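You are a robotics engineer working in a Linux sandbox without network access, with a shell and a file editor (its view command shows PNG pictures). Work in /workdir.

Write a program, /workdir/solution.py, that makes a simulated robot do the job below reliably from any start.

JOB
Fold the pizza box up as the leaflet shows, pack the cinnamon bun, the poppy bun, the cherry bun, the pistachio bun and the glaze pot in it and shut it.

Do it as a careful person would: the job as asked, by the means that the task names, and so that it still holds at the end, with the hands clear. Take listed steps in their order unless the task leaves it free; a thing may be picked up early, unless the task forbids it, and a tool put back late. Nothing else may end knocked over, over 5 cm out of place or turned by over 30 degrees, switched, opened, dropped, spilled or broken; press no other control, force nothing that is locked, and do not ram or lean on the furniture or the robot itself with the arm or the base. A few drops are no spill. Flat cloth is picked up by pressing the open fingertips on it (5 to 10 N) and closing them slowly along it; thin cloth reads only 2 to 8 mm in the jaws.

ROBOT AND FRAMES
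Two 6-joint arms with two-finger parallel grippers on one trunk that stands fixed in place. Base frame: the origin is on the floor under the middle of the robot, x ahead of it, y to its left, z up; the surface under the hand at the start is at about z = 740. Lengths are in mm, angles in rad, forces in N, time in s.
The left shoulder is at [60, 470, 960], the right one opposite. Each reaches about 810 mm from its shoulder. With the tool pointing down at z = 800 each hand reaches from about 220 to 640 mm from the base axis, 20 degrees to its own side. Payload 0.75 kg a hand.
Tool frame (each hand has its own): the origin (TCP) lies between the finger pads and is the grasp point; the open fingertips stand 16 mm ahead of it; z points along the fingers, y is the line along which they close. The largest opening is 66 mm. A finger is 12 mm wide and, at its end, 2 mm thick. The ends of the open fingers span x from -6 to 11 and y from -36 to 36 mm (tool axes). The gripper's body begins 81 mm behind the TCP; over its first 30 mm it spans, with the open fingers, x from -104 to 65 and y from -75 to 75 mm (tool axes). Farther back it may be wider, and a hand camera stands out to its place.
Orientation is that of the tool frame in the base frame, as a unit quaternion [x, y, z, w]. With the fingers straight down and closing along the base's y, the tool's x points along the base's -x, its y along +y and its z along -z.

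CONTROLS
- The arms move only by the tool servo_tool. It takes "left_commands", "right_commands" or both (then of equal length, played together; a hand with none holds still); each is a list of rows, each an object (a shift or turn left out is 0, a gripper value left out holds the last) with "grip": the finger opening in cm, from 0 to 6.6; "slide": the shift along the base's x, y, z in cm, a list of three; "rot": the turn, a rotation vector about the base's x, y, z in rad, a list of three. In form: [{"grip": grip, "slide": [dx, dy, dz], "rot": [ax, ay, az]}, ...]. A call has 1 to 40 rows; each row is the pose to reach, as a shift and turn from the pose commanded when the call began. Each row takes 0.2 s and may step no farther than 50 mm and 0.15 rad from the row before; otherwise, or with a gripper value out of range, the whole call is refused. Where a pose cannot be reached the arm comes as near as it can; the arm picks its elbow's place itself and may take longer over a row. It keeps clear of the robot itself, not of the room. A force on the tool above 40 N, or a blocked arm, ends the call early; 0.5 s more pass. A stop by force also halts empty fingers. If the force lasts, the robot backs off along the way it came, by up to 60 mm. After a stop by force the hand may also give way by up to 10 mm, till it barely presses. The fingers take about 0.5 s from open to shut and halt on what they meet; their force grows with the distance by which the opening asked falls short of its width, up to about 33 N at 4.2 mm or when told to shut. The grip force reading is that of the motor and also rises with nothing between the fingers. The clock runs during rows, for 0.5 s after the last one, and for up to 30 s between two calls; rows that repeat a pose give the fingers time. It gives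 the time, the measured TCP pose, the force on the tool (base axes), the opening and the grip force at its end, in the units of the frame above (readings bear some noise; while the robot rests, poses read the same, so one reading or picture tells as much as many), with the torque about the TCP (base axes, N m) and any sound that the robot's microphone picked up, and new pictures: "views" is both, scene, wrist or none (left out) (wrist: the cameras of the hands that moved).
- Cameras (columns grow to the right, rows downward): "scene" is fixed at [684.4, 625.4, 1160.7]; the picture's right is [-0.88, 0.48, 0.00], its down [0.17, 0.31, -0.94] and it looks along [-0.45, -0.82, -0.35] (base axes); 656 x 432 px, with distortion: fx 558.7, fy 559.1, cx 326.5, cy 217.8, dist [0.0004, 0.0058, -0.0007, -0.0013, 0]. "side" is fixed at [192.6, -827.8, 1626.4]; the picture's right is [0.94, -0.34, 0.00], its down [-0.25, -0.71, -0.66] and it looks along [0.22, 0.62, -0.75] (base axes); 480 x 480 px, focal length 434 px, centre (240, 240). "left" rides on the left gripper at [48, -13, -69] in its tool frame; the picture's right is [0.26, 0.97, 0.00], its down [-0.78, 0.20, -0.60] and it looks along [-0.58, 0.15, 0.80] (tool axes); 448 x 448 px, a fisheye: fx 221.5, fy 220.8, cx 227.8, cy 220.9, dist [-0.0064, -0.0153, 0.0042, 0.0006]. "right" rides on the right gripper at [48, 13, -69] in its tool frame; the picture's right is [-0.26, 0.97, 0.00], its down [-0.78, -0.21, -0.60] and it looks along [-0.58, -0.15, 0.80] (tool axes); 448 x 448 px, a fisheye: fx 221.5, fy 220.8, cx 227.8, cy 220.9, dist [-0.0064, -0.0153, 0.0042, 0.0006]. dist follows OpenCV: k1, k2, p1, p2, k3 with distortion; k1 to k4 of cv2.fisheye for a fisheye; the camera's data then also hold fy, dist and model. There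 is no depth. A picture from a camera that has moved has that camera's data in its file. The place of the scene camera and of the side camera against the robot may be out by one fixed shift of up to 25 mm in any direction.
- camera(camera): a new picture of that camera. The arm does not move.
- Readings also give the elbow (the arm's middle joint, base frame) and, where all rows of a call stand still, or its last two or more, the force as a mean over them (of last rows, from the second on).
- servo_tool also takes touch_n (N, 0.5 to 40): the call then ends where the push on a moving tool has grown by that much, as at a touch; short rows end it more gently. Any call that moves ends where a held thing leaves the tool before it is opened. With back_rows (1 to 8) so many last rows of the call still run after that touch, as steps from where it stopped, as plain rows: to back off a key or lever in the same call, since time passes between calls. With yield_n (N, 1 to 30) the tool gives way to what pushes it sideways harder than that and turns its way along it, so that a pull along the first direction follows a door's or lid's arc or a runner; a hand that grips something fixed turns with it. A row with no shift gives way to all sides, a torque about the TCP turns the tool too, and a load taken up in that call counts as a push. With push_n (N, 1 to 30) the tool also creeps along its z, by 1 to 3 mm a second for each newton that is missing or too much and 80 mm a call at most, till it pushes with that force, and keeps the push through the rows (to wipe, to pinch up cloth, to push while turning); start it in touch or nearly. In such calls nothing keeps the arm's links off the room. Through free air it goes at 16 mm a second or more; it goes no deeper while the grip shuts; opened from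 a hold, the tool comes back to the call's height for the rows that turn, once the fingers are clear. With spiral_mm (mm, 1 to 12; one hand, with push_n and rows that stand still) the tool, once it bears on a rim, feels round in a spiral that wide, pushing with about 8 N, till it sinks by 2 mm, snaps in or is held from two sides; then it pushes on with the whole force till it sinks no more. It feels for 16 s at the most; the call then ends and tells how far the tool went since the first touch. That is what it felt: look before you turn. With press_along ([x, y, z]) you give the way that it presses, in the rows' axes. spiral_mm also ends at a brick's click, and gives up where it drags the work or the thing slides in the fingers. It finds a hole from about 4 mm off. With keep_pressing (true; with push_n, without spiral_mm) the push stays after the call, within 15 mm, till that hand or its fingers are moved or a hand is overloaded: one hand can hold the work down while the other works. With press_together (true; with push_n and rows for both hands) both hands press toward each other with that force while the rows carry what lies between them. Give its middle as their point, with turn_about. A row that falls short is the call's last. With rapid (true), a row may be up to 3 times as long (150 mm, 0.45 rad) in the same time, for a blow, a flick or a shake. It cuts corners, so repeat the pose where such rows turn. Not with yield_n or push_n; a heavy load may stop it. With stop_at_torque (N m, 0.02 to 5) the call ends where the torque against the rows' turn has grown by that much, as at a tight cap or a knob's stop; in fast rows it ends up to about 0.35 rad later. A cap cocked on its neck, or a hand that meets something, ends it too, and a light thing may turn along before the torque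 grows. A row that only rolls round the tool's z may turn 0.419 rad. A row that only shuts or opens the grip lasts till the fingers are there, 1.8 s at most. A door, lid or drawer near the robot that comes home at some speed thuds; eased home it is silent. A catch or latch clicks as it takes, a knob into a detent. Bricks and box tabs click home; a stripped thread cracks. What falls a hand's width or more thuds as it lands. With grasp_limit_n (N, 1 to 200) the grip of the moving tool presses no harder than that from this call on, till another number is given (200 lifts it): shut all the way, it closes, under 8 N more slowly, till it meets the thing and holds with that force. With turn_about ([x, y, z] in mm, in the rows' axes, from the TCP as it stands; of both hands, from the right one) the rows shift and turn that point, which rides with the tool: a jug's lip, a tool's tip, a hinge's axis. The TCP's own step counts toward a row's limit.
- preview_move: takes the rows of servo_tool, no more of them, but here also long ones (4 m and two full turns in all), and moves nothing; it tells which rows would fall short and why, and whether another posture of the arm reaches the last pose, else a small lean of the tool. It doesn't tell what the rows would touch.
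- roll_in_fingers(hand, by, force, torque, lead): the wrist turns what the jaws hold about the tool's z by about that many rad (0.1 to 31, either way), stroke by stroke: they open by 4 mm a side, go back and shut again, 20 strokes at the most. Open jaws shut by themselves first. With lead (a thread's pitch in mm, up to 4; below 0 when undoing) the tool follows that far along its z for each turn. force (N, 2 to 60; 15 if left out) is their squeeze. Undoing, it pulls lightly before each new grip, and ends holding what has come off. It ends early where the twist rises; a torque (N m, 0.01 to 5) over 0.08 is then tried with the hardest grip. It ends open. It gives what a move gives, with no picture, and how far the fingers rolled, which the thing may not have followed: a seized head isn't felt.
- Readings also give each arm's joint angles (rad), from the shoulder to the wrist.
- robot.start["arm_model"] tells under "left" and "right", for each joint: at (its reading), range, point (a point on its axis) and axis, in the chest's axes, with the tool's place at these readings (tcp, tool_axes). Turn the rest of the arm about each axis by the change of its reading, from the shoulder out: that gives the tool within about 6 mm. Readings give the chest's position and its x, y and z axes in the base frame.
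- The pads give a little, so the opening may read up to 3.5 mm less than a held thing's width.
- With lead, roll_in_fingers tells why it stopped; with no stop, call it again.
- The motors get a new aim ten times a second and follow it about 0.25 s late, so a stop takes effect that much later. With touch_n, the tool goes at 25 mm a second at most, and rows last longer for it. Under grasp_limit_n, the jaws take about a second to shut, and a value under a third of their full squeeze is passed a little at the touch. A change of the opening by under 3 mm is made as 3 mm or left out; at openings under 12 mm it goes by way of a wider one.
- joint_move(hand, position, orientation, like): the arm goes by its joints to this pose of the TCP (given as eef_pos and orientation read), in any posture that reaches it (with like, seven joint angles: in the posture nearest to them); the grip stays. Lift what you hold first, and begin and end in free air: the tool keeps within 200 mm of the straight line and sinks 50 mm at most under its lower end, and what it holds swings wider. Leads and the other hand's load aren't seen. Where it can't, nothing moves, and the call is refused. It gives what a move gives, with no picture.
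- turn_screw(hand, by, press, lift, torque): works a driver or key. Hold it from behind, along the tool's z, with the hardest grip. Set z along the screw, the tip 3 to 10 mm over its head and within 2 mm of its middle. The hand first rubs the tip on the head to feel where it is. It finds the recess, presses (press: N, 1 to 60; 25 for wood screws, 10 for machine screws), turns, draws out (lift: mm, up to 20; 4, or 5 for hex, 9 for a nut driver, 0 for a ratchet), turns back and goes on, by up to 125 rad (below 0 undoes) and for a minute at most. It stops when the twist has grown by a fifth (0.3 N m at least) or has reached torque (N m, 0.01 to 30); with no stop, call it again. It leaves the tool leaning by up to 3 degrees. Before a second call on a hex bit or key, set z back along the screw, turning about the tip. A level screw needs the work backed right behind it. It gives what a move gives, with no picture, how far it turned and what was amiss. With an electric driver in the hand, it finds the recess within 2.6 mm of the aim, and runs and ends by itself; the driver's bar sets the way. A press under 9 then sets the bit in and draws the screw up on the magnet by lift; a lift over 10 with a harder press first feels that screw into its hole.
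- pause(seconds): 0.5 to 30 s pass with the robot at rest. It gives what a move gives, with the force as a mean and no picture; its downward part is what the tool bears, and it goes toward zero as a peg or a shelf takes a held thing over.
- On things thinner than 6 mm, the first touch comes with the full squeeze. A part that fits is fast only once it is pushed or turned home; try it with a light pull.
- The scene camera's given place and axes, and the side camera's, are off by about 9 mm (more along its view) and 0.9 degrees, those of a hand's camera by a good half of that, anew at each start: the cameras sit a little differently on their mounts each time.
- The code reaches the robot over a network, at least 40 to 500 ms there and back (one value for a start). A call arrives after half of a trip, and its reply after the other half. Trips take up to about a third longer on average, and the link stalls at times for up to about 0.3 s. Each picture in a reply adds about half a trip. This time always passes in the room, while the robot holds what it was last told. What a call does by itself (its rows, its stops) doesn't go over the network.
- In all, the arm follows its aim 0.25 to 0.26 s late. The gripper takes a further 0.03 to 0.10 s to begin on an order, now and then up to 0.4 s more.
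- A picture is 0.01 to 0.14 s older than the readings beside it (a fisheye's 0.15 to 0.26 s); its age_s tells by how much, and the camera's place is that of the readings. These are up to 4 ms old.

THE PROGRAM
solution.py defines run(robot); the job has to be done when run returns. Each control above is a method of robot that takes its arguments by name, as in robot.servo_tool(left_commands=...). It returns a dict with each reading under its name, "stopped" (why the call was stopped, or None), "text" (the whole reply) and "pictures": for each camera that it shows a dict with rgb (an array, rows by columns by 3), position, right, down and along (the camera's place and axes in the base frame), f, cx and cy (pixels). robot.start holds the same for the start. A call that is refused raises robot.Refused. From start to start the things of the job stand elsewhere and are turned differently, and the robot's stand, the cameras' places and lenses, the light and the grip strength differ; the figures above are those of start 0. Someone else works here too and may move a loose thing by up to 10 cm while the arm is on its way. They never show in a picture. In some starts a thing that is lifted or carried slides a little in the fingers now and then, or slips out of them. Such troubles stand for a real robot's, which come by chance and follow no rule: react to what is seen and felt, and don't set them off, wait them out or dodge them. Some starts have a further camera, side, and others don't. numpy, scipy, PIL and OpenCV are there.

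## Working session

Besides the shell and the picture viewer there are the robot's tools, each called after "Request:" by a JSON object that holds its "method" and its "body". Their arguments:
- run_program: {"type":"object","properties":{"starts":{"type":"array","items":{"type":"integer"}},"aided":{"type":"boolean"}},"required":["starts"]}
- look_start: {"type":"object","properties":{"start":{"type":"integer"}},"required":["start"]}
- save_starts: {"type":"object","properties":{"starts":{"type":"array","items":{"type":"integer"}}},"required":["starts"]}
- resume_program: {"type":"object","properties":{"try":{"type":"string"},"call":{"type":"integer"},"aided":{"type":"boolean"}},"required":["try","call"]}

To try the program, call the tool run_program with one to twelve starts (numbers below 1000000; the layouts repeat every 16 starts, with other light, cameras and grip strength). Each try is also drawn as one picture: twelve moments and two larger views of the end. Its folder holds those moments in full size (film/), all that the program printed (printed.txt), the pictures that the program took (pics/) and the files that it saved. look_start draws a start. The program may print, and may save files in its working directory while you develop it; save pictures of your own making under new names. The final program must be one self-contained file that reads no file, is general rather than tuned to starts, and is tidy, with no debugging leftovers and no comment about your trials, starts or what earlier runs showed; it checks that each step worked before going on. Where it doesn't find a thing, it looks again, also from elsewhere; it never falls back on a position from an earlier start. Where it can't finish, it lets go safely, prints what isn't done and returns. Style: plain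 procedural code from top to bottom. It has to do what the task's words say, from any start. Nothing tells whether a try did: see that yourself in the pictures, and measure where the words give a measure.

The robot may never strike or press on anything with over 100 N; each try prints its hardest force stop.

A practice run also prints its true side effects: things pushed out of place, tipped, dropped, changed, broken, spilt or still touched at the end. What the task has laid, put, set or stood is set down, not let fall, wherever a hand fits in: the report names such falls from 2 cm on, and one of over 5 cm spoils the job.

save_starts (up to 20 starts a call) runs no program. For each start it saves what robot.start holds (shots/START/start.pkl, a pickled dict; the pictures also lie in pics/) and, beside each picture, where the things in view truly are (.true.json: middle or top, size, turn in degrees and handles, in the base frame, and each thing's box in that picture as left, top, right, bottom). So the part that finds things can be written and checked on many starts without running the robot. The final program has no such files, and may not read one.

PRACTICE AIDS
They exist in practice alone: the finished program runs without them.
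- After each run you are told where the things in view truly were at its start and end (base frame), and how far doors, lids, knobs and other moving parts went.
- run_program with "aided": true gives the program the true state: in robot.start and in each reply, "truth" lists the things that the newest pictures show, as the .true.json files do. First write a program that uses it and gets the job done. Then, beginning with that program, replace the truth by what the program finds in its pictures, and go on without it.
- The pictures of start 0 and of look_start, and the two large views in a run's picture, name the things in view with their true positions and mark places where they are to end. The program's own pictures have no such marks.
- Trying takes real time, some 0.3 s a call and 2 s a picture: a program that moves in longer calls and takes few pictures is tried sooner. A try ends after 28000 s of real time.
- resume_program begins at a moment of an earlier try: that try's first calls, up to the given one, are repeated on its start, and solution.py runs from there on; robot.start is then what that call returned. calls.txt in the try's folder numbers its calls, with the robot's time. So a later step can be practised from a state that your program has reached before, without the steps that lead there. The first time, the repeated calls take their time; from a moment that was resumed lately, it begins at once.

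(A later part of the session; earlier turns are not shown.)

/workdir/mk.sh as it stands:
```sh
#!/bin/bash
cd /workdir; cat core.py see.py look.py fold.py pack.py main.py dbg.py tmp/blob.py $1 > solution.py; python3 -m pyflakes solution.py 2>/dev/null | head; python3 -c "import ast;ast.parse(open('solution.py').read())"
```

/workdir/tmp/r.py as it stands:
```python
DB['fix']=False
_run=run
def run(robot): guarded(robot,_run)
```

```bash
cd /workdir && cat see.py look.py dbg.py
```

```text
BOX = {"at": np.array([0.0, 0.0, TABLE]), "yaw": np.pi}
CARD = 3.0
OPEN = 66.0


def whole(half):
    return half + [(-x, y) for x, y in half[::-1]]


# The blank, laid flat with the floor's middle at the origin and the lid toward +y: each panel's parent and its
# outline, which begins and ends at the ends of its crease.
PANELS = {"floor": (None, whole([(91.5, -96.5), (91.5, 96.5)])),
          "front wall": ("floor", whole([(91.5, -96.5), (91.5, -149.5)])),
          "wall top": ("front wall", whole([(88.7, -149.5), (88.7, -156.3)])),
          "inner wall": ("wall top", whole([(88.7, -156.3), (86, -206), (67, -206), (66, -209), (34, -209), (33, -206)])),
          "back wall": ("floor", whole([(91.5, 96.5), (91.5, 149.7)])),
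          "lid": ("back wall", whole([(87, 149.7), (87, 333.4)])),
          "flap": ("lid", whole([(81.5, 333.4), (70, 377.7)]))}
for word, sign in (("right", 1), ("left", -1)):
    for part, parent, outline in (
            ("side", "floor", [(91.5, -93.3), (144.5, -93.3), (144.5, 93.3), (91.5, 93.3)]),
            ("front ear", word + " side", [(94, -93.3), (94, -152.5), (132.5, -152.5), (142.5, -133), (142.5, -93.3)]),
            ("back ear", word + " side", [(94, 93.3), (94, 152.5), (132.5, 152.5), (142.5, 133), (142.5, 93.3)]),
            ("wing", "lid", [(87, 156.5), (97, 159.5), (107, 168.5), (115, 180.5), (131.5, 206.5), (131.5, 309.5), (87, 326.5)])):
        PANELS[word + " " + part] = (parent, [(sign * x, y) for x, y in outline])
ANGLE = dict.fromkeys(PANELS, 0.0)
BLANK = {}
CAL_SPREAD = np.array([0.02, 0.01, 0.02, 0.04, 0.04, 0.04, 6, 6, 3, 6, 6, 6, 0.02, 0.02, 0.02])


def on_box(x, y, z=0.0):
    return BOX["at"] + rot_z(BOX["yaw"]) @ [x, y, z]


def box_way(x, y, z=0.0):
    return rot_z(BOX["yaw"]) @ [x, y, z]


def draw_blank():
    """Draws the flat blank as a map of panels and spreads marks along its cut edges and creases."""
    label, marks, hinges = np.full((1200, 640), -1, np.int32), [], []
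    for index, (parent, outline) in enumerate(PANELS.values()):
        cv2.fillPoly(label, [np.round(2 * np.array(outline) + [320, 430]).astype(np.int32)], index)
    for index, (name, (parent, outline)) in enumerate(PANELS.items()):
        corners = np.c_[outline, np.zeros(len(outline))]
        children = [i for i, panel in enumerate(PANELS.values()) if panel[0] == name]
        for i, (a, b) in enumerate(zip(corners, np.roll(corners, -1, 0))):
            out = np.cross(unit(b - a), UP) * np.sign(cv2.contourArea(np.float32(outline), True))
            crease, count = i == len(corners) - 1, int(np.linalg.norm(b - a) / 7)
            for point in (a + (b - a) * (k + 0.5) / count for k in range(count)):
                column, row = np.round(2 * (point + 1.2 * out)[:2] + [320, 430]).astype(int)
                if label[row, column] not in children:
                    marks.append((index, list(PANELS).index(parent) if crease and parent else index, point, out))
        hinges.append((a, np.cross(UP, out)))
    BLANK.update(zip(("panel", "partner", "point", "out"), map(np.array, zip(*marks))), label=label, hinges=hinges)


def panel_frames():
    """Axes and origin of each panel's middle plane, such that flat coordinates hold in it."""
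    frames = {None: (rot_z(BOX["yaw"]), BOX["at"] + CARD / 2 * UP)}
    for (name, (parent, _)), (point, axis) in zip(PANELS.items(), BLANK["hinges"]):
        R, origin = frames[parent]
        folded = R @ cv2.Rodrigues(axis * ANGLE[name])[0]
        frames[name] = folded, origin + (R - folded) @ point
    return map(np.array, zip(*(frames[name] for name in PANELS)))


def eye(view):
    """Axes and place of the camera that took a picture."""
    arm = ARM[view["hand"]]
    tip, R = true_pose(view["hand"], view["q"])
    axes = R @ arm["mount"][0] @ cv2.Rodrigues(arm["cal"][12:])[0]
    return axes @ cv2.Rodrigues(view["nudge"][3:])[0], tip + R @ (arm["mount"][1] + arm["cal"][9:12]) + axes @ view["nudge"][:3]


def pixels(view, points):
    axes, place = eye(view)
    x, y, z = np.moveaxis((points - place) @ axes, -1, 0)
    lens, radius = view["lens"], np.hypot(x, y) + 1e-9
    angle = np.minimum(np.arctan2(radius, z), 1.5)
    scale = angle * np.polyval(np.r_[lens["dist"][::-1], 1], angle ** 2) / radius
    return np.stack([lens["cx"] + lens["f"] * x * scale, lens["cy"] + lens["fy"] * y * scale], -1)


def sample(image, at):
    return map_coordinates(image, [at[..., 1], at[..., 0]], order=1)


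def as_view(hand, q, picture):
    """Card is yellower than wood, which shows in "tint" whatever the shade; "free" is what the black hands leave of the picture."""
    rgb = picture["rgb"]
    logs = np.log(cv2.GaussianBlur(rgb.astype(np.float32), (0, 0), 0.7) + 4)
    red, green, blue = np.moveaxis(logs, -1, 0)
    black = ((red < np.log(48)) | ((red < np.log(85)) & (red - blue < 0.42))).astype(np.uint8)
    black = cv2.dilate(cv2.morphologyEx(black, cv2.MORPH_OPEN, np.ones((5, 5))), np.ones((7, 7)))
    return {"hand": hand, "q": q, "nudge": np.zeros(6), "lens": picture, "logs": logs, "free": np.float32(1 - black),
            "tint": green - red - 0.45 * (blue - green), "light": (red + green) / 2}


def card_depth(place, points):
    """How far before these points (behind them, if below zero) the line of sight from a place first meets card."""
    axes, origins = panel_frames()
    start = np.einsum("pi,pij->pj", place - origins, axes)[:, None]
    ways = np.einsum("ni,pij->pnj", points - place, axes)
    part = -start[..., 2] / np.where(np.abs(ways[..., 2]) < 1e-6, 1e-6, ways[..., 2])
    column, row = np.moveaxis(np.clip(2 * (start + part[..., None] * ways)[..., :2] + [320.5, 430.5], 0, [639, 1199]).astype(int), -1, 0)
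    met = (BLANK["label"][row, column] == np.arange(len(PANELS))[:, None]) & (part > 0)
    return (1 - np.where(met, part, np.inf).min(0)) * np.linalg.norm(points - place, axis=1)


def mark_points(index, face):
    """Marks of the blank on the card's inner (+1) or outer (-1) face; at a crease, where the two panels' faces meet."""
    axes, origins = panel_frames()
    own, normal, other = BLANK["panel"][index], axes[BLANK["panel"][index], :, 2], axes[BLANK["partner"][index], :, 2]
    mitre = (normal + other) / np.maximum(1 + (normal * other).sum(1), 0.7)[:, None]
    return origins[own] + np.einsum("nij,nj->ni", axes[own], BLANK["point"][index]) + CARD / 2 * face[:, None] * mitre


def card_points():
    """Points along all the card's edges and creases."""
    return mark_points(np.arange(len(BLANK["panel"])), np.zeros(len(BLANK["panel"])))


def visible_marks(view, names=PANELS):
    """The marks on these panels that a picture should show: their numbers, the face on which they show, their pixels,
    the picture's direction across the edge, and whether card stands there against something else."""
    index = np.flatnonzero(np.isin(BLANK["panel"], [list(PANELS).index(name) for name in names]))
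    axes, place = next(panel_frames())[BLANK["panel"][index]], eye(view)[1]
    middle, out = mark_points(index, np.zeros(len(index))), np.einsum("nij,nj->ni", axes, BLANK["out"][index])
    across = np.cross(np.cross(out, axes[:, :, 2]), middle - place)
    across *= (np.sign((across * out).sum(1)) / np.linalg.norm(across, axis=1))[:, None]
    bare = np.isinf(card_depth(place, middle + 4 * across)) & (BLANK["partner"][index] == BLANK["panel"][index])
    face = np.sign((np.where(bare[:, None], across, place - middle) * axes[:, :, 2]).sum(1))
    points = mark_points(index, face)
    at = pixels(view, points)
    along = pixels(view, points + np.cross(out, axes[:, :, 2])) - at
    normal = along[:, ::-1] * [-1, 1] / np.linalg.norm(along, axis=1)[:, None]
    normal *= np.sign(((pixels(view, points + across) - at) * normal).sum(1))[:, None]
    facing = np.abs(((place - middle) * axes[:, :, 2]).sum(1)) / np.linalg.norm(place - middle, axis=1)
    keep = (card_depth(place, points + across) < 2 + 2 / (facing + 0.1)) & (sample(view["free"], at) > 0.99) & (np.linalg.norm(along, axis=1) > 0.2)
    keep &= (facing > 0.08) & (bare | (points[:, 2] > TABLE + 0.4 * CARD))
    return index[keep], face[keep], at[keep], normal[keep], bare[keep]


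def edges_across(view, at, normal, bare, reach):
    """Offsets, up to reach pixels either way, and strengths of the edges found across each mark."""
    offsets = np.arange(-reach - 3, reach + 3.1, 0.5)
    grid = at[:, None, None] + offsets[:, None, None] * normal[:, None, None] + np.arange(-3, 3.1, 1.5)[:, None] * (normal[:, ::-1] * [-1, 1])[:, None, None]
    tint, light = sample(view["tint"], grid).mean(2), sample(view["light"], grid).mean(2)
    shading = np.maximum(gaussian_filter1d(light, 2.6, order=2) / 0.003, np.abs(gaussian_filter1d(light, 2.0, order=1)) / 0.02)
    strength = np.maximum(np.where(bare[:, None], -gaussian_filter1d(tint, 2.4, order=1) / 0.006, shading), 0)
    before, here, after = strength[:, 5:-7], strength[:, 6:-6], strength[:, 7:-5]
    peak = (here > before) & (here >= after) & (sample(view["free"], grid[:, 6:-6, 2]) > 0.99)
    return offsets[6:-6] + peak * 0.25 * (before - after) / np.minimum(before - 2 * here + after, -1e-9), peak * here ** 3 / (0.4 + here ** 3)


def agreement(views, names=PANELS, blur=1.0):
    """For each mark of these panels in sight, how well an edge in the picture bears it out, from 0 to 1."""
    rates = []
    for view in views:
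        offsets, strengths = edges_across(view, *visible_marks(view, names)[2:], int(2.5 * blur + 1))
        rates.append((strengths * np.exp(-0.5 * (offsets / blur) ** 2)).max(1))
    return np.concatenate(rates)


def fit_edges(views, unknowns, blurs, names=PANELS):
    """Adjusts unknowns, given as (holder, key, expected value, spread), till the box's edges lie on those in the pictures."""
    spread = np.array([unknown[3] for unknown in unknowns])
    for blur in blurs:
        marks = [visible_marks(view, names) for view in views]
        found = [edges_across(view, *seen[2:], int(2.5 * blur + 1)) for view, seen in zip(views, marks)]
        offsets, strengths = (np.concatenate(part) for part in zip(*found))
        slopes = []
        for holder, key, _, size in unknowns:
            holder[key] += size / 1000
            slopes.append(np.concatenate([((pixels(view, mark_points(index, face)) - at) * normal).sum(1) * 1000
                                          for view, (index, face, at, normal, _) in zip(views, marks)]))
            holder[key] -= size / 1000
        slopes, change = np.array(slopes).T, np.zeros(len(unknowns))
        pull = np.array([expected - holder[key] for holder, key, expected, _ in unknowns]) / spread
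        for _ in range(5):
            weights = strengths * np.exp(-0.5 * ((offsets - (slopes @ change)[:, None]) / blur) ** 2)
            total = weights.sum(1)
            weighted = slopes.T * (total / (total + 0.15) / (2 * blur) ** 2)
            change = np.linalg.solve(weighted @ slopes + np.eye(len(change)), weighted @ ((weights * offsets).sum(1) / (total + 1e-9)) + pull)
        for (holder, key, _, size), part in zip(unknowns, change):
            holder[key] += part * size


def box_unknowns():
    return [(BOX["at"], 0, BOX["at"][0], 30.0), (BOX["at"], 1, BOX["at"][1], 30.0), (BOX, "yaw", BOX["yaw"], 0.2)]


def nudge_unknowns(views, shift, swing):
    return [(view["nudge"], i, 0.0, shift if i < 3 else swing) for view in views for i in range(6)]


def search_box(views, reach, swing, stride, count=1):
    """The places and turns, around the box's last known one, with the best contrast of tint along its outline."""
    steps = np.arange(-reach, reach + 1, stride)
    shifts = np.stack(np.meshgrid(steps, steps, [0]), -1).reshape(-1, 1, 3)
    turns, score, places = np.arange(-swing, swing + 1e-3, stride / 220), 0, []
    for view in views:
        index = np.arange(0, len(BLANK["panel"]), 2)
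        middle = mark_points(index, np.zeros(len(index)))
        out = stride * np.einsum("nij,nj->ni", next(panel_frames())[BLANK["panel"][index]], BLANK["out"][index])
        place = eye(view)[1] if reach < 150 else BOX["at"] + 1e4 * UP
        outline = np.isinf(card_depth(place, middle + out)) & np.isfinite(card_depth(place, middle - out))
        tint, rates = np.where(view["free"] > 0, cv2.GaussianBlur(view["tint"], (0, 0), 1.2), np.nan), []
        for angle in turns:
            inside, outside = (pixels(view, (points[outline] - BOX["at"]) @ rot_z(angle).T + BOX["at"] + shifts) for points in (middle - out, middle + out))
            inside, outside = (cv2.remap(tint, np.float32(at), None, cv2.INTER_NEAREST, borderValue=np.nan) for at in (inside, outside))
            rates.append(np.nansum(np.clip((inside - outside) / 0.07, -1, 1) - 0.2, axis=1))
        score = score + np.array(rates)
    for _ in range(count):
        i, j = np.unravel_index(score.argmax(), score.shape)
        places.append({"at": BOX["at"] + shifts[j, 0], "yaw": (BOX["yaw"] + turns[i]) % (2 * np.pi)})
        score[np.hypot(200 * (turns - turns[i])[:, None], np.linalg.norm(shifts[:, 0] - shifts[j, 0], axis=1)) < 2.6 * stride] = -np.inf
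    return places


def view_pose(target, slope, heading, distance):
    """The pose from which a hand's camera sees a point clear of the fingers; slope is the run of its sight per unit of fall."""
    R = tool_axes(np.r_[0.7 * np.asarray(slope), -1], (np.cos(heading), np.sin(heading), 0)) @ rot_y(0.12)
    return target - distance * unit(np.r_[slope, -1]) - R @ [48, 0, -85], R


def over_card():
    """A height at which a hand passes over the box."""
    return max(TABLE + 130, card_points()[:, 2].max() + 40)


def view_poses(hand, poses):
    """Those of the poses that a hand can take up, clear of the box and of the other hand."""
    (other, R_other), card = ARM["left" if hand == "right" else "right"]["aim"][:2], card_points()

    def possible(tip, R):
        lowest = card[np.linalg.norm(card[:, :2] - tip[:2], axis=1) < 170, 2].max(initial=TABLE + 60) + 30
        apart = min(np.linalg.norm(tip - a * R[:, 2] - other + b * R_other[:, 2]) for a, b in product((0, 130, 215), repeat=2))
        return tip[2] > lowest and 260 < tip[0] < 420 + (tip[2] - TABLE) and apart > 230 and leeway(hand, [(tip, R), (tip + 30 * UP, R)]) > 0.03
    return [pose for pose in poses if possible(*pose)]


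def photograph(hand, pose=None):
    if pose:
        attempt(travel, hand, *pose, OPEN, over_card())
    wait(0.6)
    return as_view(hand, ARM[hand]["q"], NOW["robot"].camera(camera=hand)["pictures"][hand])


def park(hand):
    place = np.array([340, 400, TABLE + 220] if hand == "left" else [340, -480, max(TABLE + 220, over_card())])
    for _ in range(3):
        if np.linalg.norm(ARM[hand]["aim"][0] - place) > 1:
            attempt(travel, hand, place, tool_axes(-UP, (0, 1, 0)), None, over_card())


def use_hand(hand):
    park("left" if hand == "right" else "right")
    return hand


def align(view):
    """Shifts the camera of a picture, whose place is known only roughly, till it shows the box where that is thought to be.
< truncated lines 267-283 >
...es, or none if they disagree."""
    arm, views, chance = ARM[hand], [], np.random.default_rng(0)
    unknowns = [(arm["cal"], i, 0.0, spread) for i, spread in enumerate(CAL_SPREAD)] + (box_unknowns() if hand == "right" else [])
    for _ in range(2 * count):
        poses = [view_pose(on_box(chance.uniform(-40, 40), chance.uniform(*span)), chance.uniform(-0.75, 0.75, 2),
                           chance.uniform(0, 2 * np.pi), chance.uniform(215, 300)) for _ in range(150)]
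        poses = [pose for pose in view_poses(hand, poses) if abs(joints_for(hand, *pose)[5]) < 2.3][:25]
        taken = np.array([view["q"] for view in views] or [arm["q"]])
        view = photograph(hand, max(poses, key=lambda pose: np.linalg.norm((joints_for(hand, *pose) - taken) * [3, 3, 2, 2, 2, 0.6], axis=1).min()))
        fit = align(view)
        note("%.0f" % (100 * fit))
        if fit > 0.3:
            views.append(view)
        if len(views) == count:
            break
    if len(views) < count:
        return []
    alone = np.array([agreement([view]).mean() for view in views])
    for slack, blurs in ((4, (2, 2)), (1, (2, 1.5, 1.2, 1))):
        fit_edges(views, unknowns + nudge_unknowns(views, 0.5 * slack, 0.003 * slack), blurs)
    together = np.array([agreement([view]).mean() for view in views]) / alone
    note("\n%s" % np.round(100 * np.sort(together)[:5]))
    if (together < 0.75).sum() > 2 or (np.abs(arm["cal"]) > 5 * CAL_SPREAD).any():
        arm["cal"][:], views = 0, []
    arm["aim"] = true_pose(hand)
    return views


def family(name):
    """A panel and all that hangs on it."""
    return [name] + [member for child, (parent, _) in PANELS.items() if parent == name for member in family(child)]


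def scan_angle(views, name, low, high):
    """Sets a crease to the angle, in degrees between low and high, that the pictures bear out best."""
    rated = []
    for ANGLE[name] in np.radians(np.arange(low, high + 1, 3)):
        rated.append(((agreement(views, family(name), 1.5) - 0.3).sum(), ANGLE[name]))
    ANGLE[name] = max(rated)[1]


def track(views, ranges):
    """Fits the box's place and its creases to pictures; the creases in ranges may have changed a lot. Tells whether it fits."""
    place, angles, fits = dict(BOX), dict(ANGLE), []
    steady = [name for name in PANELS if not any(name in family(loose) for loose in ranges)]
    for search in ((36, 0.11, 6), None, (120, 0.5, 10, 5)):
        BOX.update(place)
        ANGLE.update(angles)
        for guess in search_box(views, *search) if search else [place]:
            BOX.update(guess, at=guess["at"].copy())
            ANGLE.update(angles)
            for view in views:
                view["nudge"][:] = 0
            fit_edges(views, box_unknowns(), (9, 6, 4, 2.5, 1.5), steady)
            for name, (low, high) in ranges.items():
                scan_angle(views, name, low, high)
            creases = [(ANGLE, name, angle, 0.1 if name in ranges else 0.04) for name, angle in ANGLE.items() if name in ranges or angle > 0.05]
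            fit_edges(views, box_unknowns() + creases + nudge_unknowns(views, 0.7, 0.004), (2.5, 1.5, 1.2, 1))
            rates = agreement(views)
            fits.append((rates.sum() / max(len(rates), 100) / NOW["usual fit"], len(fits), dict(BOX), dict(ANGLE)))
            if fits[-1][0] > 0.88:
                break
        if max(fits)[0] > 0.88:
            break
    fit, _, found, found_angles = max(fits)
    NOW["fit"] = fit, len(fits)
    BOX.update(found if fit > 0.72 else place)
    ANGLE.update(found_angles if fit > 0.72 else angles)
    NOW["usual fit"] *= fit ** 0.3 if fit > 0.72 else 1
    return fit > 0.72


def take_views(hand, target, slopes, distance=250):
    """Pictures of a point from about these directions, or from the nearest different ones that the hand can get to."""
    views, used = [], []
    shifts = sorted(product(np.arange(-6, 7) / 4, repeat=2), key=np.linalg.norm)
    for wanted in slopes:
        for slope in wanted[:2] + shifts:
            if np.linalg.norm(slope) < 1.1 and all(np.linalg.norm(slope - other) > 0.5 for other in used):
                poses = view_poses(hand, [view_pose(target, slope, heading, distance + further) for heading in np.arange(12) * np.pi / 6 for further in (0, 50)])
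                if poses:
                    views.append(photograph(hand, min(poses, key=lambda pose: pose[0][2] / 400 + np.abs(joints_for(hand, *pose) - ARM[hand]["q"]).max() / 10)))
                    used.append(slope)
                    break
    return views


def look_at(name, ranges=None, busy=False):
    """Finds the box again from two pictures of one of its panels, and that panel's angle; looks from elsewhere if need be.
    The left hand makes way unless it is busy."""
    hand = "right" if busy else use_hand("right")
    ranges = {name: (0, 105)} if ranges is None else ranges
    outline = np.array(PANELS[name][1])
    for distance, spin in ((250, 0), (330, 0.8), (330, -2.4)):
        target = on_box(*np.clip(outline.mean(0), [-100, -110], [100, 340]), over_card() - TABLE - 115)
        out = rot_z(spin) @ box_way(*np.cross(BLANK["hinges"][list(PANELS).index(name)][1], UP))
        along = np.cross(UP, out)
        along *= np.sign(along[:2] @ (target[:2] - SHOULDER[hand]))
        note("", ("look", name))
        views = take_views(hand, target, (-0.65 * out + 0.15 * along, 0.3 * out + 0.6 * along), distance)
        if views and track(views, ranges):
            return views
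    raise Stuck("the box is not to be seen")


GROUND = np.stack(np.meshgrid(np.arange(100, 800, 4.0), np.arange(-900, 500, 4.0), [TABLE]), -1)[:, :, 0]
CHART = {}


def chart_table(views):
    """Maps how far each spot lies inside the table's edge, and how far from anything but the box that is on it."""
    hues, under = [], np.zeros(GROUND.shape[:2], bool)
    for view in views:
        at, place = np.float32(pixels(view, GROUND)), eye(view)[1]
        card = np.isfinite(card_depth(place, GROUND.reshape(-1, 3))).reshape(under.shape)
        card = cv2.dilate(card.astype(np.uint8), np.ones((5, 5))) > 0
        hidden = card | (sample(view["free"], at) < 0.99) | (np.linalg.norm(GROUND - place, axis=2) > 2.2 * (place[2] - TABLE))
        hues.append(np.ma.array(np.diff(cv2.remap(view["logs"], at, None, cv2.INTER_LINEAR)), mask=np.dstack([hidden] * 2)))
        under |= card
    hue = np.ma.median(np.ma.stack(hues), 0).filled(np.nan)
    wood = (np.abs(hue - np.nanmedian(hue[under], 0) + [0, 0.05]) < [0.11, 0.18]).all(2)
    parts = cv2.connectedComponents(cv2.morphologyEx(wood.astype(np.uint8), cv2.MORPH_OPEN, np.ones((4, 4))) | (under & np.isnan(hue[..., 0])))[1]
    joined = parts == np.bincount(parts[parts > 0]).argmax()
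    table = cv2.fillConvexPoly(np.zeros(under.shape, np.uint8), cv2.convexHull(cv2.findNonZero((joined & wood).astype(np.uint8))), 1)
    things = cv2.morphologyEx(cv2.erode(table, np.ones((7, 7))) & ~joined, cv2.MORPH_OPEN, np.ones((3, 3)))
    CHART["inside"] = 4 * (cv2.distanceTransform(table, cv2.DIST_L2, 5) - cv2.distanceTransform(1 - table, cv2.DIST_L2, 5))
    CHART["clear"] = 4 * (cv2.distanceTransform(1 - things, cv2.DIST_L2, 5) - cv2.distanceTransform(things, cv2.DIST_L2, 5))


def charted(kind, points):
    return sample(CHART[kind] + 500, (points[..., :2] - GROUND[0, 0, :2]) / 4) - 500


def find_box():
    """Finds the flat blank, calibrates the right hand against it and charts the table."""
    hand, down = use_hand("right"), tool_axes(-UP, (0, 1, 0)) @ rot_y(-0.1)
    for middle in (-200, -120, -280, -200):
        survey = [photograph(hand, (np.array([400, y, TABLE + 290]), down @ rot_x(roll))) for y, roll in ((-450, 0.1), (-130, -0.35), (middle, 0))]
        BOX.update(at=np.array([420.0, middle + 50, TABLE]), yaw=np.pi)
        BOX.update(search_box(survey[2:], 220, np.pi, 14)[0])
        views = calibrate(hand, (-100, 250), 13)
        if views:
            NOW["usual fit"] = agreement(views).mean()
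            return chart_table(survey + views)
    raise Stuck("the blank is not to be seen")

import pickle, traceback, base64, zlib, time
np.set_printoptions(precision=1,suppress=True,linewidth=200)
_pr=print
def print(*a,**k):
    with open('notes.txt','a') as f: _pr(*a,**k,file=f)
TR={};LOG=[];DB={'calls':0,'gauge':(0j,1+0j),'fresh':[],'heard':[],'tag':None,'fix':True,'cp':{}}
def alias(n):
    n=n[10:]
    return 'flap' if 'flap' in n else n.replace('lid wing','wing')
def short(n): return ''.join(w[0] for w in n.split())
class Spy:
    def __init__(s,r): s.r=r; s.start=r.start; s.Refused=r.Refused; s.got(r.start)
    def got(s,o):
        if 'truth' in o:
            DB['fresh']=[t['name'] for t in o['truth']]
            for t in o['truth']: TR[t['name']]={**t,'call':DB['calls']}
        DB['heard']+=[l[7:] for l in o.get('text','').split('\n') if l.startswith('heard')]
    def __getattr__(s,name):
        def call(**k):
            DB['calls']+=1; o=getattr(s.r,name)(**k); s.got(o)
            if name!='camera': DB['moved']=DB['calls']
            if name=='camera' and k['camera'] in ARM:
                hand=k['camera']; p=o['pictures'][hand]
                LOG.append(dict(hand=hand,q=ARM[hand]['q'].copy(),cal=ARM[hand]['cal'].copy(),mount=ARM[hand]['mount'],tag=DB['tag'],truth=dict(TR),fresh=DB['fresh'],call=DB['calls'],gauge=DB['gauge'],
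                    box=(BOX['at'].copy(),BOX['yaw']),angle=dict(ANGLE),t=NOW['reply']['time_s'],pic={**{k:v for k,v in p.items() if k!='rgb'},'png':cv2.imencode('.png',p['rgb'])[1]}))
            return o
        return call
def dump(): pickle.dump(LOG,open('log.pkl','wb')); pickle.dump(DB['cp'],open('cp.pkl','wb'))
def true_angles(): return {alias(k):t['now'] for k,t in TR.items() if 'now' in t}
def mine(p): return DB['gauge'][0]+DB['gauge'][1]*complex(*p[:2])
def true_box(since):
    A=true_angles(); loc={'pizza box':0,'pizza box right side':91.5,'pizza box left side':-91.5,'pizza box front wall':-96.5j,'pizza box back wall':96.5j}
    if abs(A.get('back wall',0))<3 and abs(A.get('lid',0))<3: loc.update({'pizza box lid':149.7j,'pizza box lid flap':333.2j,'pizza box right lid wing':87+241.5j,'pizza box left lid wing':-87+241.5j})
    P=[(v,mine(TR[k].get('pivot',TR[k]['centre']))) for k,v in loc.items() if k in TR and TR[k]['call']>=since]
    if len(P)<2: return None
    a,b=np.array(P).T; r=((b-b.mean())*np.conj(a-a.mean())).sum(); r/=abs(r); c=b.mean()-r*a.mean()
    return np.array([c.real,c.imag,TABLE]),np.angle(r)%(2*np.pi)
def tangle(name):
    A=true_angles()
    return A.get(name,0)+(0.88*A.get('inner wall',0) if name=='wall top' and ANGLE['inner wall']<.1 else 0)
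def note(tag,what=None):
    A=true_angles(); a=''
    if isinstance(what,tuple) and what[0]=='look': DB['tag']=what[1]; DB['since']=DB['calls']+1; return
    if isinstance(what,tuple) and what[0]=='thing':
        f=what[1]; G=[(k,mine(TR[k]['centre'])-complex(*f[:2])) for k in GOODS if k in TR]
        if G:
            k,e=min(G,key=lambda g:abs(g[1])); my=[n for n in THINGS if THINGS[n] is f]
            a='%s:%.0f,%.0f,%.0f%s'%(k[:3],-e.real,-e.imag,f[2]+(14 if 'pot' in k else 12)-TR[k]['centre'][2],'' if my==[k] else '!NAME')
    elif what=='heard': a=str(DB['heard']); DB['heard']=[]
    elif not TR or what is None: pass
    elif what=='roll': a='%.0f/%.0f/%.0f'%tuple(A.get(k,0) for k in ('front wall','wall top','inner wall'))
    elif what=='lid': a=':'+'/'.join('%.0f'%A.get(k,-99) for k in ('back wall','lid','flap','right wing','left wing'))
    elif isinstance(what,tuple):
        s='right' if what[0]>0 else 'left'; a='%.0f/%.0f'%(A.get('%s %s ear'%(s,'front' if what[1]<0 else 'back'),0),A.get(s+' side',0))
    elif what=='wall top': a='=%.0f/%.0f'%(A.get('wall top',0),A.get('inner wall',0))
    else: a='=%.0f'%tangle(what)
    print(tag+a,end=' ')
_track=track
def track(views,ranges,*a,**k):
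    ok=_track(views,ranges,*a,**k); LOG[-1].update(ranges=ranges,nviews=len(views),since=DB.get('since',0))
    print('\n|'+' '.join('%s %.0f'%(short(n),np.degrees(ANGLE[n]))+('(%.0f)'%tangle(n) if TR else '') for n in ranges),'f%.0f/%d'%(100*NOW['fit'][0],NOW['fit'][1]),end=' ')
    tb=true_box(DB.get('since',0)) if TR else None
    if tb:
        c=on_box(*np.mean(PANELS[DB['tag']][1],0)) if DB['tag'] in PANELS else BOX['at']
        e=c-tb[0]-rot_z(tb[1]-BOX['yaw'])@(c-BOX['at']); print('e%.1f,%.1f,%.1f'%(e[0],e[1],np.degrees(BOX['yaw']-tb[1])),end=' ')
        if DB['fix'] and np.linalg.norm(e)>6: BOX['at'],BOX['yaw']=tb; print('FIXBOX',end=' '); ok=True
    if TR and DB['fix']:
        for n in PANELS:
            key=[k for k in TR if alias(k)==n and TR[k]['call']>=DB.get('since',0)]
            if key and n!='inner wall' and n in ranges and abs(np.degrees(ANGLE[n])-tangle(n))>(6 if n in ranges else 12): print('FIX %s %.0f>%.0f'%(short(n),np.degrees(ANGLE[n]),tangle(n)),end=' '); ANGLE[n]=np.radians(tangle(n))
    return ok
_calibrate=calibrate
def calibrate(hand,*a):
    DB['tag']='cal'; since=DB['calls']; vs=_calibrate(hand,*a); c=ARM[hand]['cal']
    print('\ncal',np.degrees(c[:6]),c[6:12],np.degrees(c[12:]),end=' ')
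    if TR and hand=='right' and vs:
        DB['gauge']=(0j,1+0j); at,yaw=true_box(since); r=np.exp(1j*(BOX['yaw']-yaw)); DB['gauge']=(complex(*BOX['at'][:2])-r*complex(*at[:2]),r)
        print('gauge',BOX['at'][:2]-at[:2],'%.1f'%np.degrees(BOX['yaw']-yaw),end=' ')
    return vs
def checkpoint(tag):
    wait(0.5)
    DB['cp'][tag]=DB['calls'],zlib.compress(pickle.dumps((ARM,BOX,ANGLE,{k:np.float16(v) for k,v in CHART.items()},DB['gauge'],NOW['usual fit'])))
    print('\nCP %s call %d t=%.0f box %d,%d y%.0f'%(tag,DB['calls'],NOW['reply']['time_s'],*BOX['at'][:2],np.degrees(BOX['yaw'])),end=' ')
def restore(robot,blob):
    NOW['robot']=robot; NOW['reply']=robot.start; NOW['usual fit']=.48; NOW['clicks']=0; draw_blank(); a,b,c,d,DB['gauge'],u=pickle.loads(zlib.decompress(base64.b64decode(blob)))
    NOW['usual fit']=float(u) if isinstance(u,(float,np.floating)) else .48; ARM.update({h:{'unsure':False,**v} for h,v in a.items()}); BOX.update(b); ANGLE.update(c); CHART.update({k:np.float32(v) for k,v in d.items()})
def er(h,tag=''):
    p,R=true_pose(h); f=lambda v:','.join('%.0f'%x for x in v); print(tag,h[0],'e',f(p-ARM[h]['aim'][0]),'F',f(NOW['reply'][h+'_force']),'w',ARM[h]['width'],end=' |')
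def guarded(robot,f):
    try: f(Spy(robot))
    except Stuck as e: print('\nSTUCK',e)
    except Exception: print(traceback.format_exc()[-700:])
    dump()
def diag(name,tag=''):
    p,R=true_pose('right'); (x,y),(dx,dy)=FLAPS[name][:2]; out=box_way(dx,dy); c=on_box(x,y); w=ARM['right']['width']
    f=sorted([p+R@[3.5-5*np.tanh(12*R[2,0]),s*w/2,0] for s in (1,-1)],key=lambda v:v@out); F=np.array(NOW['reply']['right_force'])
    print('\n%s tl%.0f in %.1f,%.1f out %.1f,%.1f w%.1f g%.0f F%.0f,%.0f a%.1f'%(tag,1000*tilt_at(name),(f[0]-c)@out,f[0][2]-TABLE,(f[1]-c)@out,f[1][2]-TABLE,w,NOW['reply']['right_gripper_force'],F@out,F[2],tangle(name)),end=' ')
```

```bash
cd /workdir && : > tmp/blob.py; ./mk.sh tmp/r.py && time python3 mock.py 078_start103 2>&1 | tail -5
```

```text
|2 rs0 |2 rs18 |2 rs36 |2 rs87 |2 ls0 |2 ls18 |2 ls36 |2 ls87 |2 rfe0 |2 rfe80 rs87 |2 lfe0 |2 lfe80 ls87 |2 lbe0 |2 lbe80 ls87 |2 rbe0 |2 rbe80 rs87 |2 wt0 |2 wt18 |2 wt36 |2 wt40 |2 wt60 [room -89,-1.00>16 to 354,-138 y180] |2 [room 16,0.11] |2 |2 fw90 |2 f0 |2 f18 |2 f36 |2 f87 |2 rw0 [room -44,-0.33>44 to 438,-378 y180] |2 |2 rw18 |2 rw36 |2 rw87 |2 lw0 [room 36,-0.10>40 to 384,-420 y192] |2 |2 lw18 |2 lw36 |2 lw87 |2 f87 [room 41,-1.00>4 to 330,-78 y180] |2 [room 4,0.12] [cin r 0.099 l0.30] [pop l 0.048 l0.42] [che l 0.061 l0.42] [pis l 0.094 l0.00] [gla l 0.109 l-0.30] |2 |2 |2 bw21 l0 |2 l90 
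END layout 7 calls 708 t 1349 cpu 25 box [330. -78. 740.] 180
real	0m25.828s
user	0m24.495s
sys	0m1.053s
```

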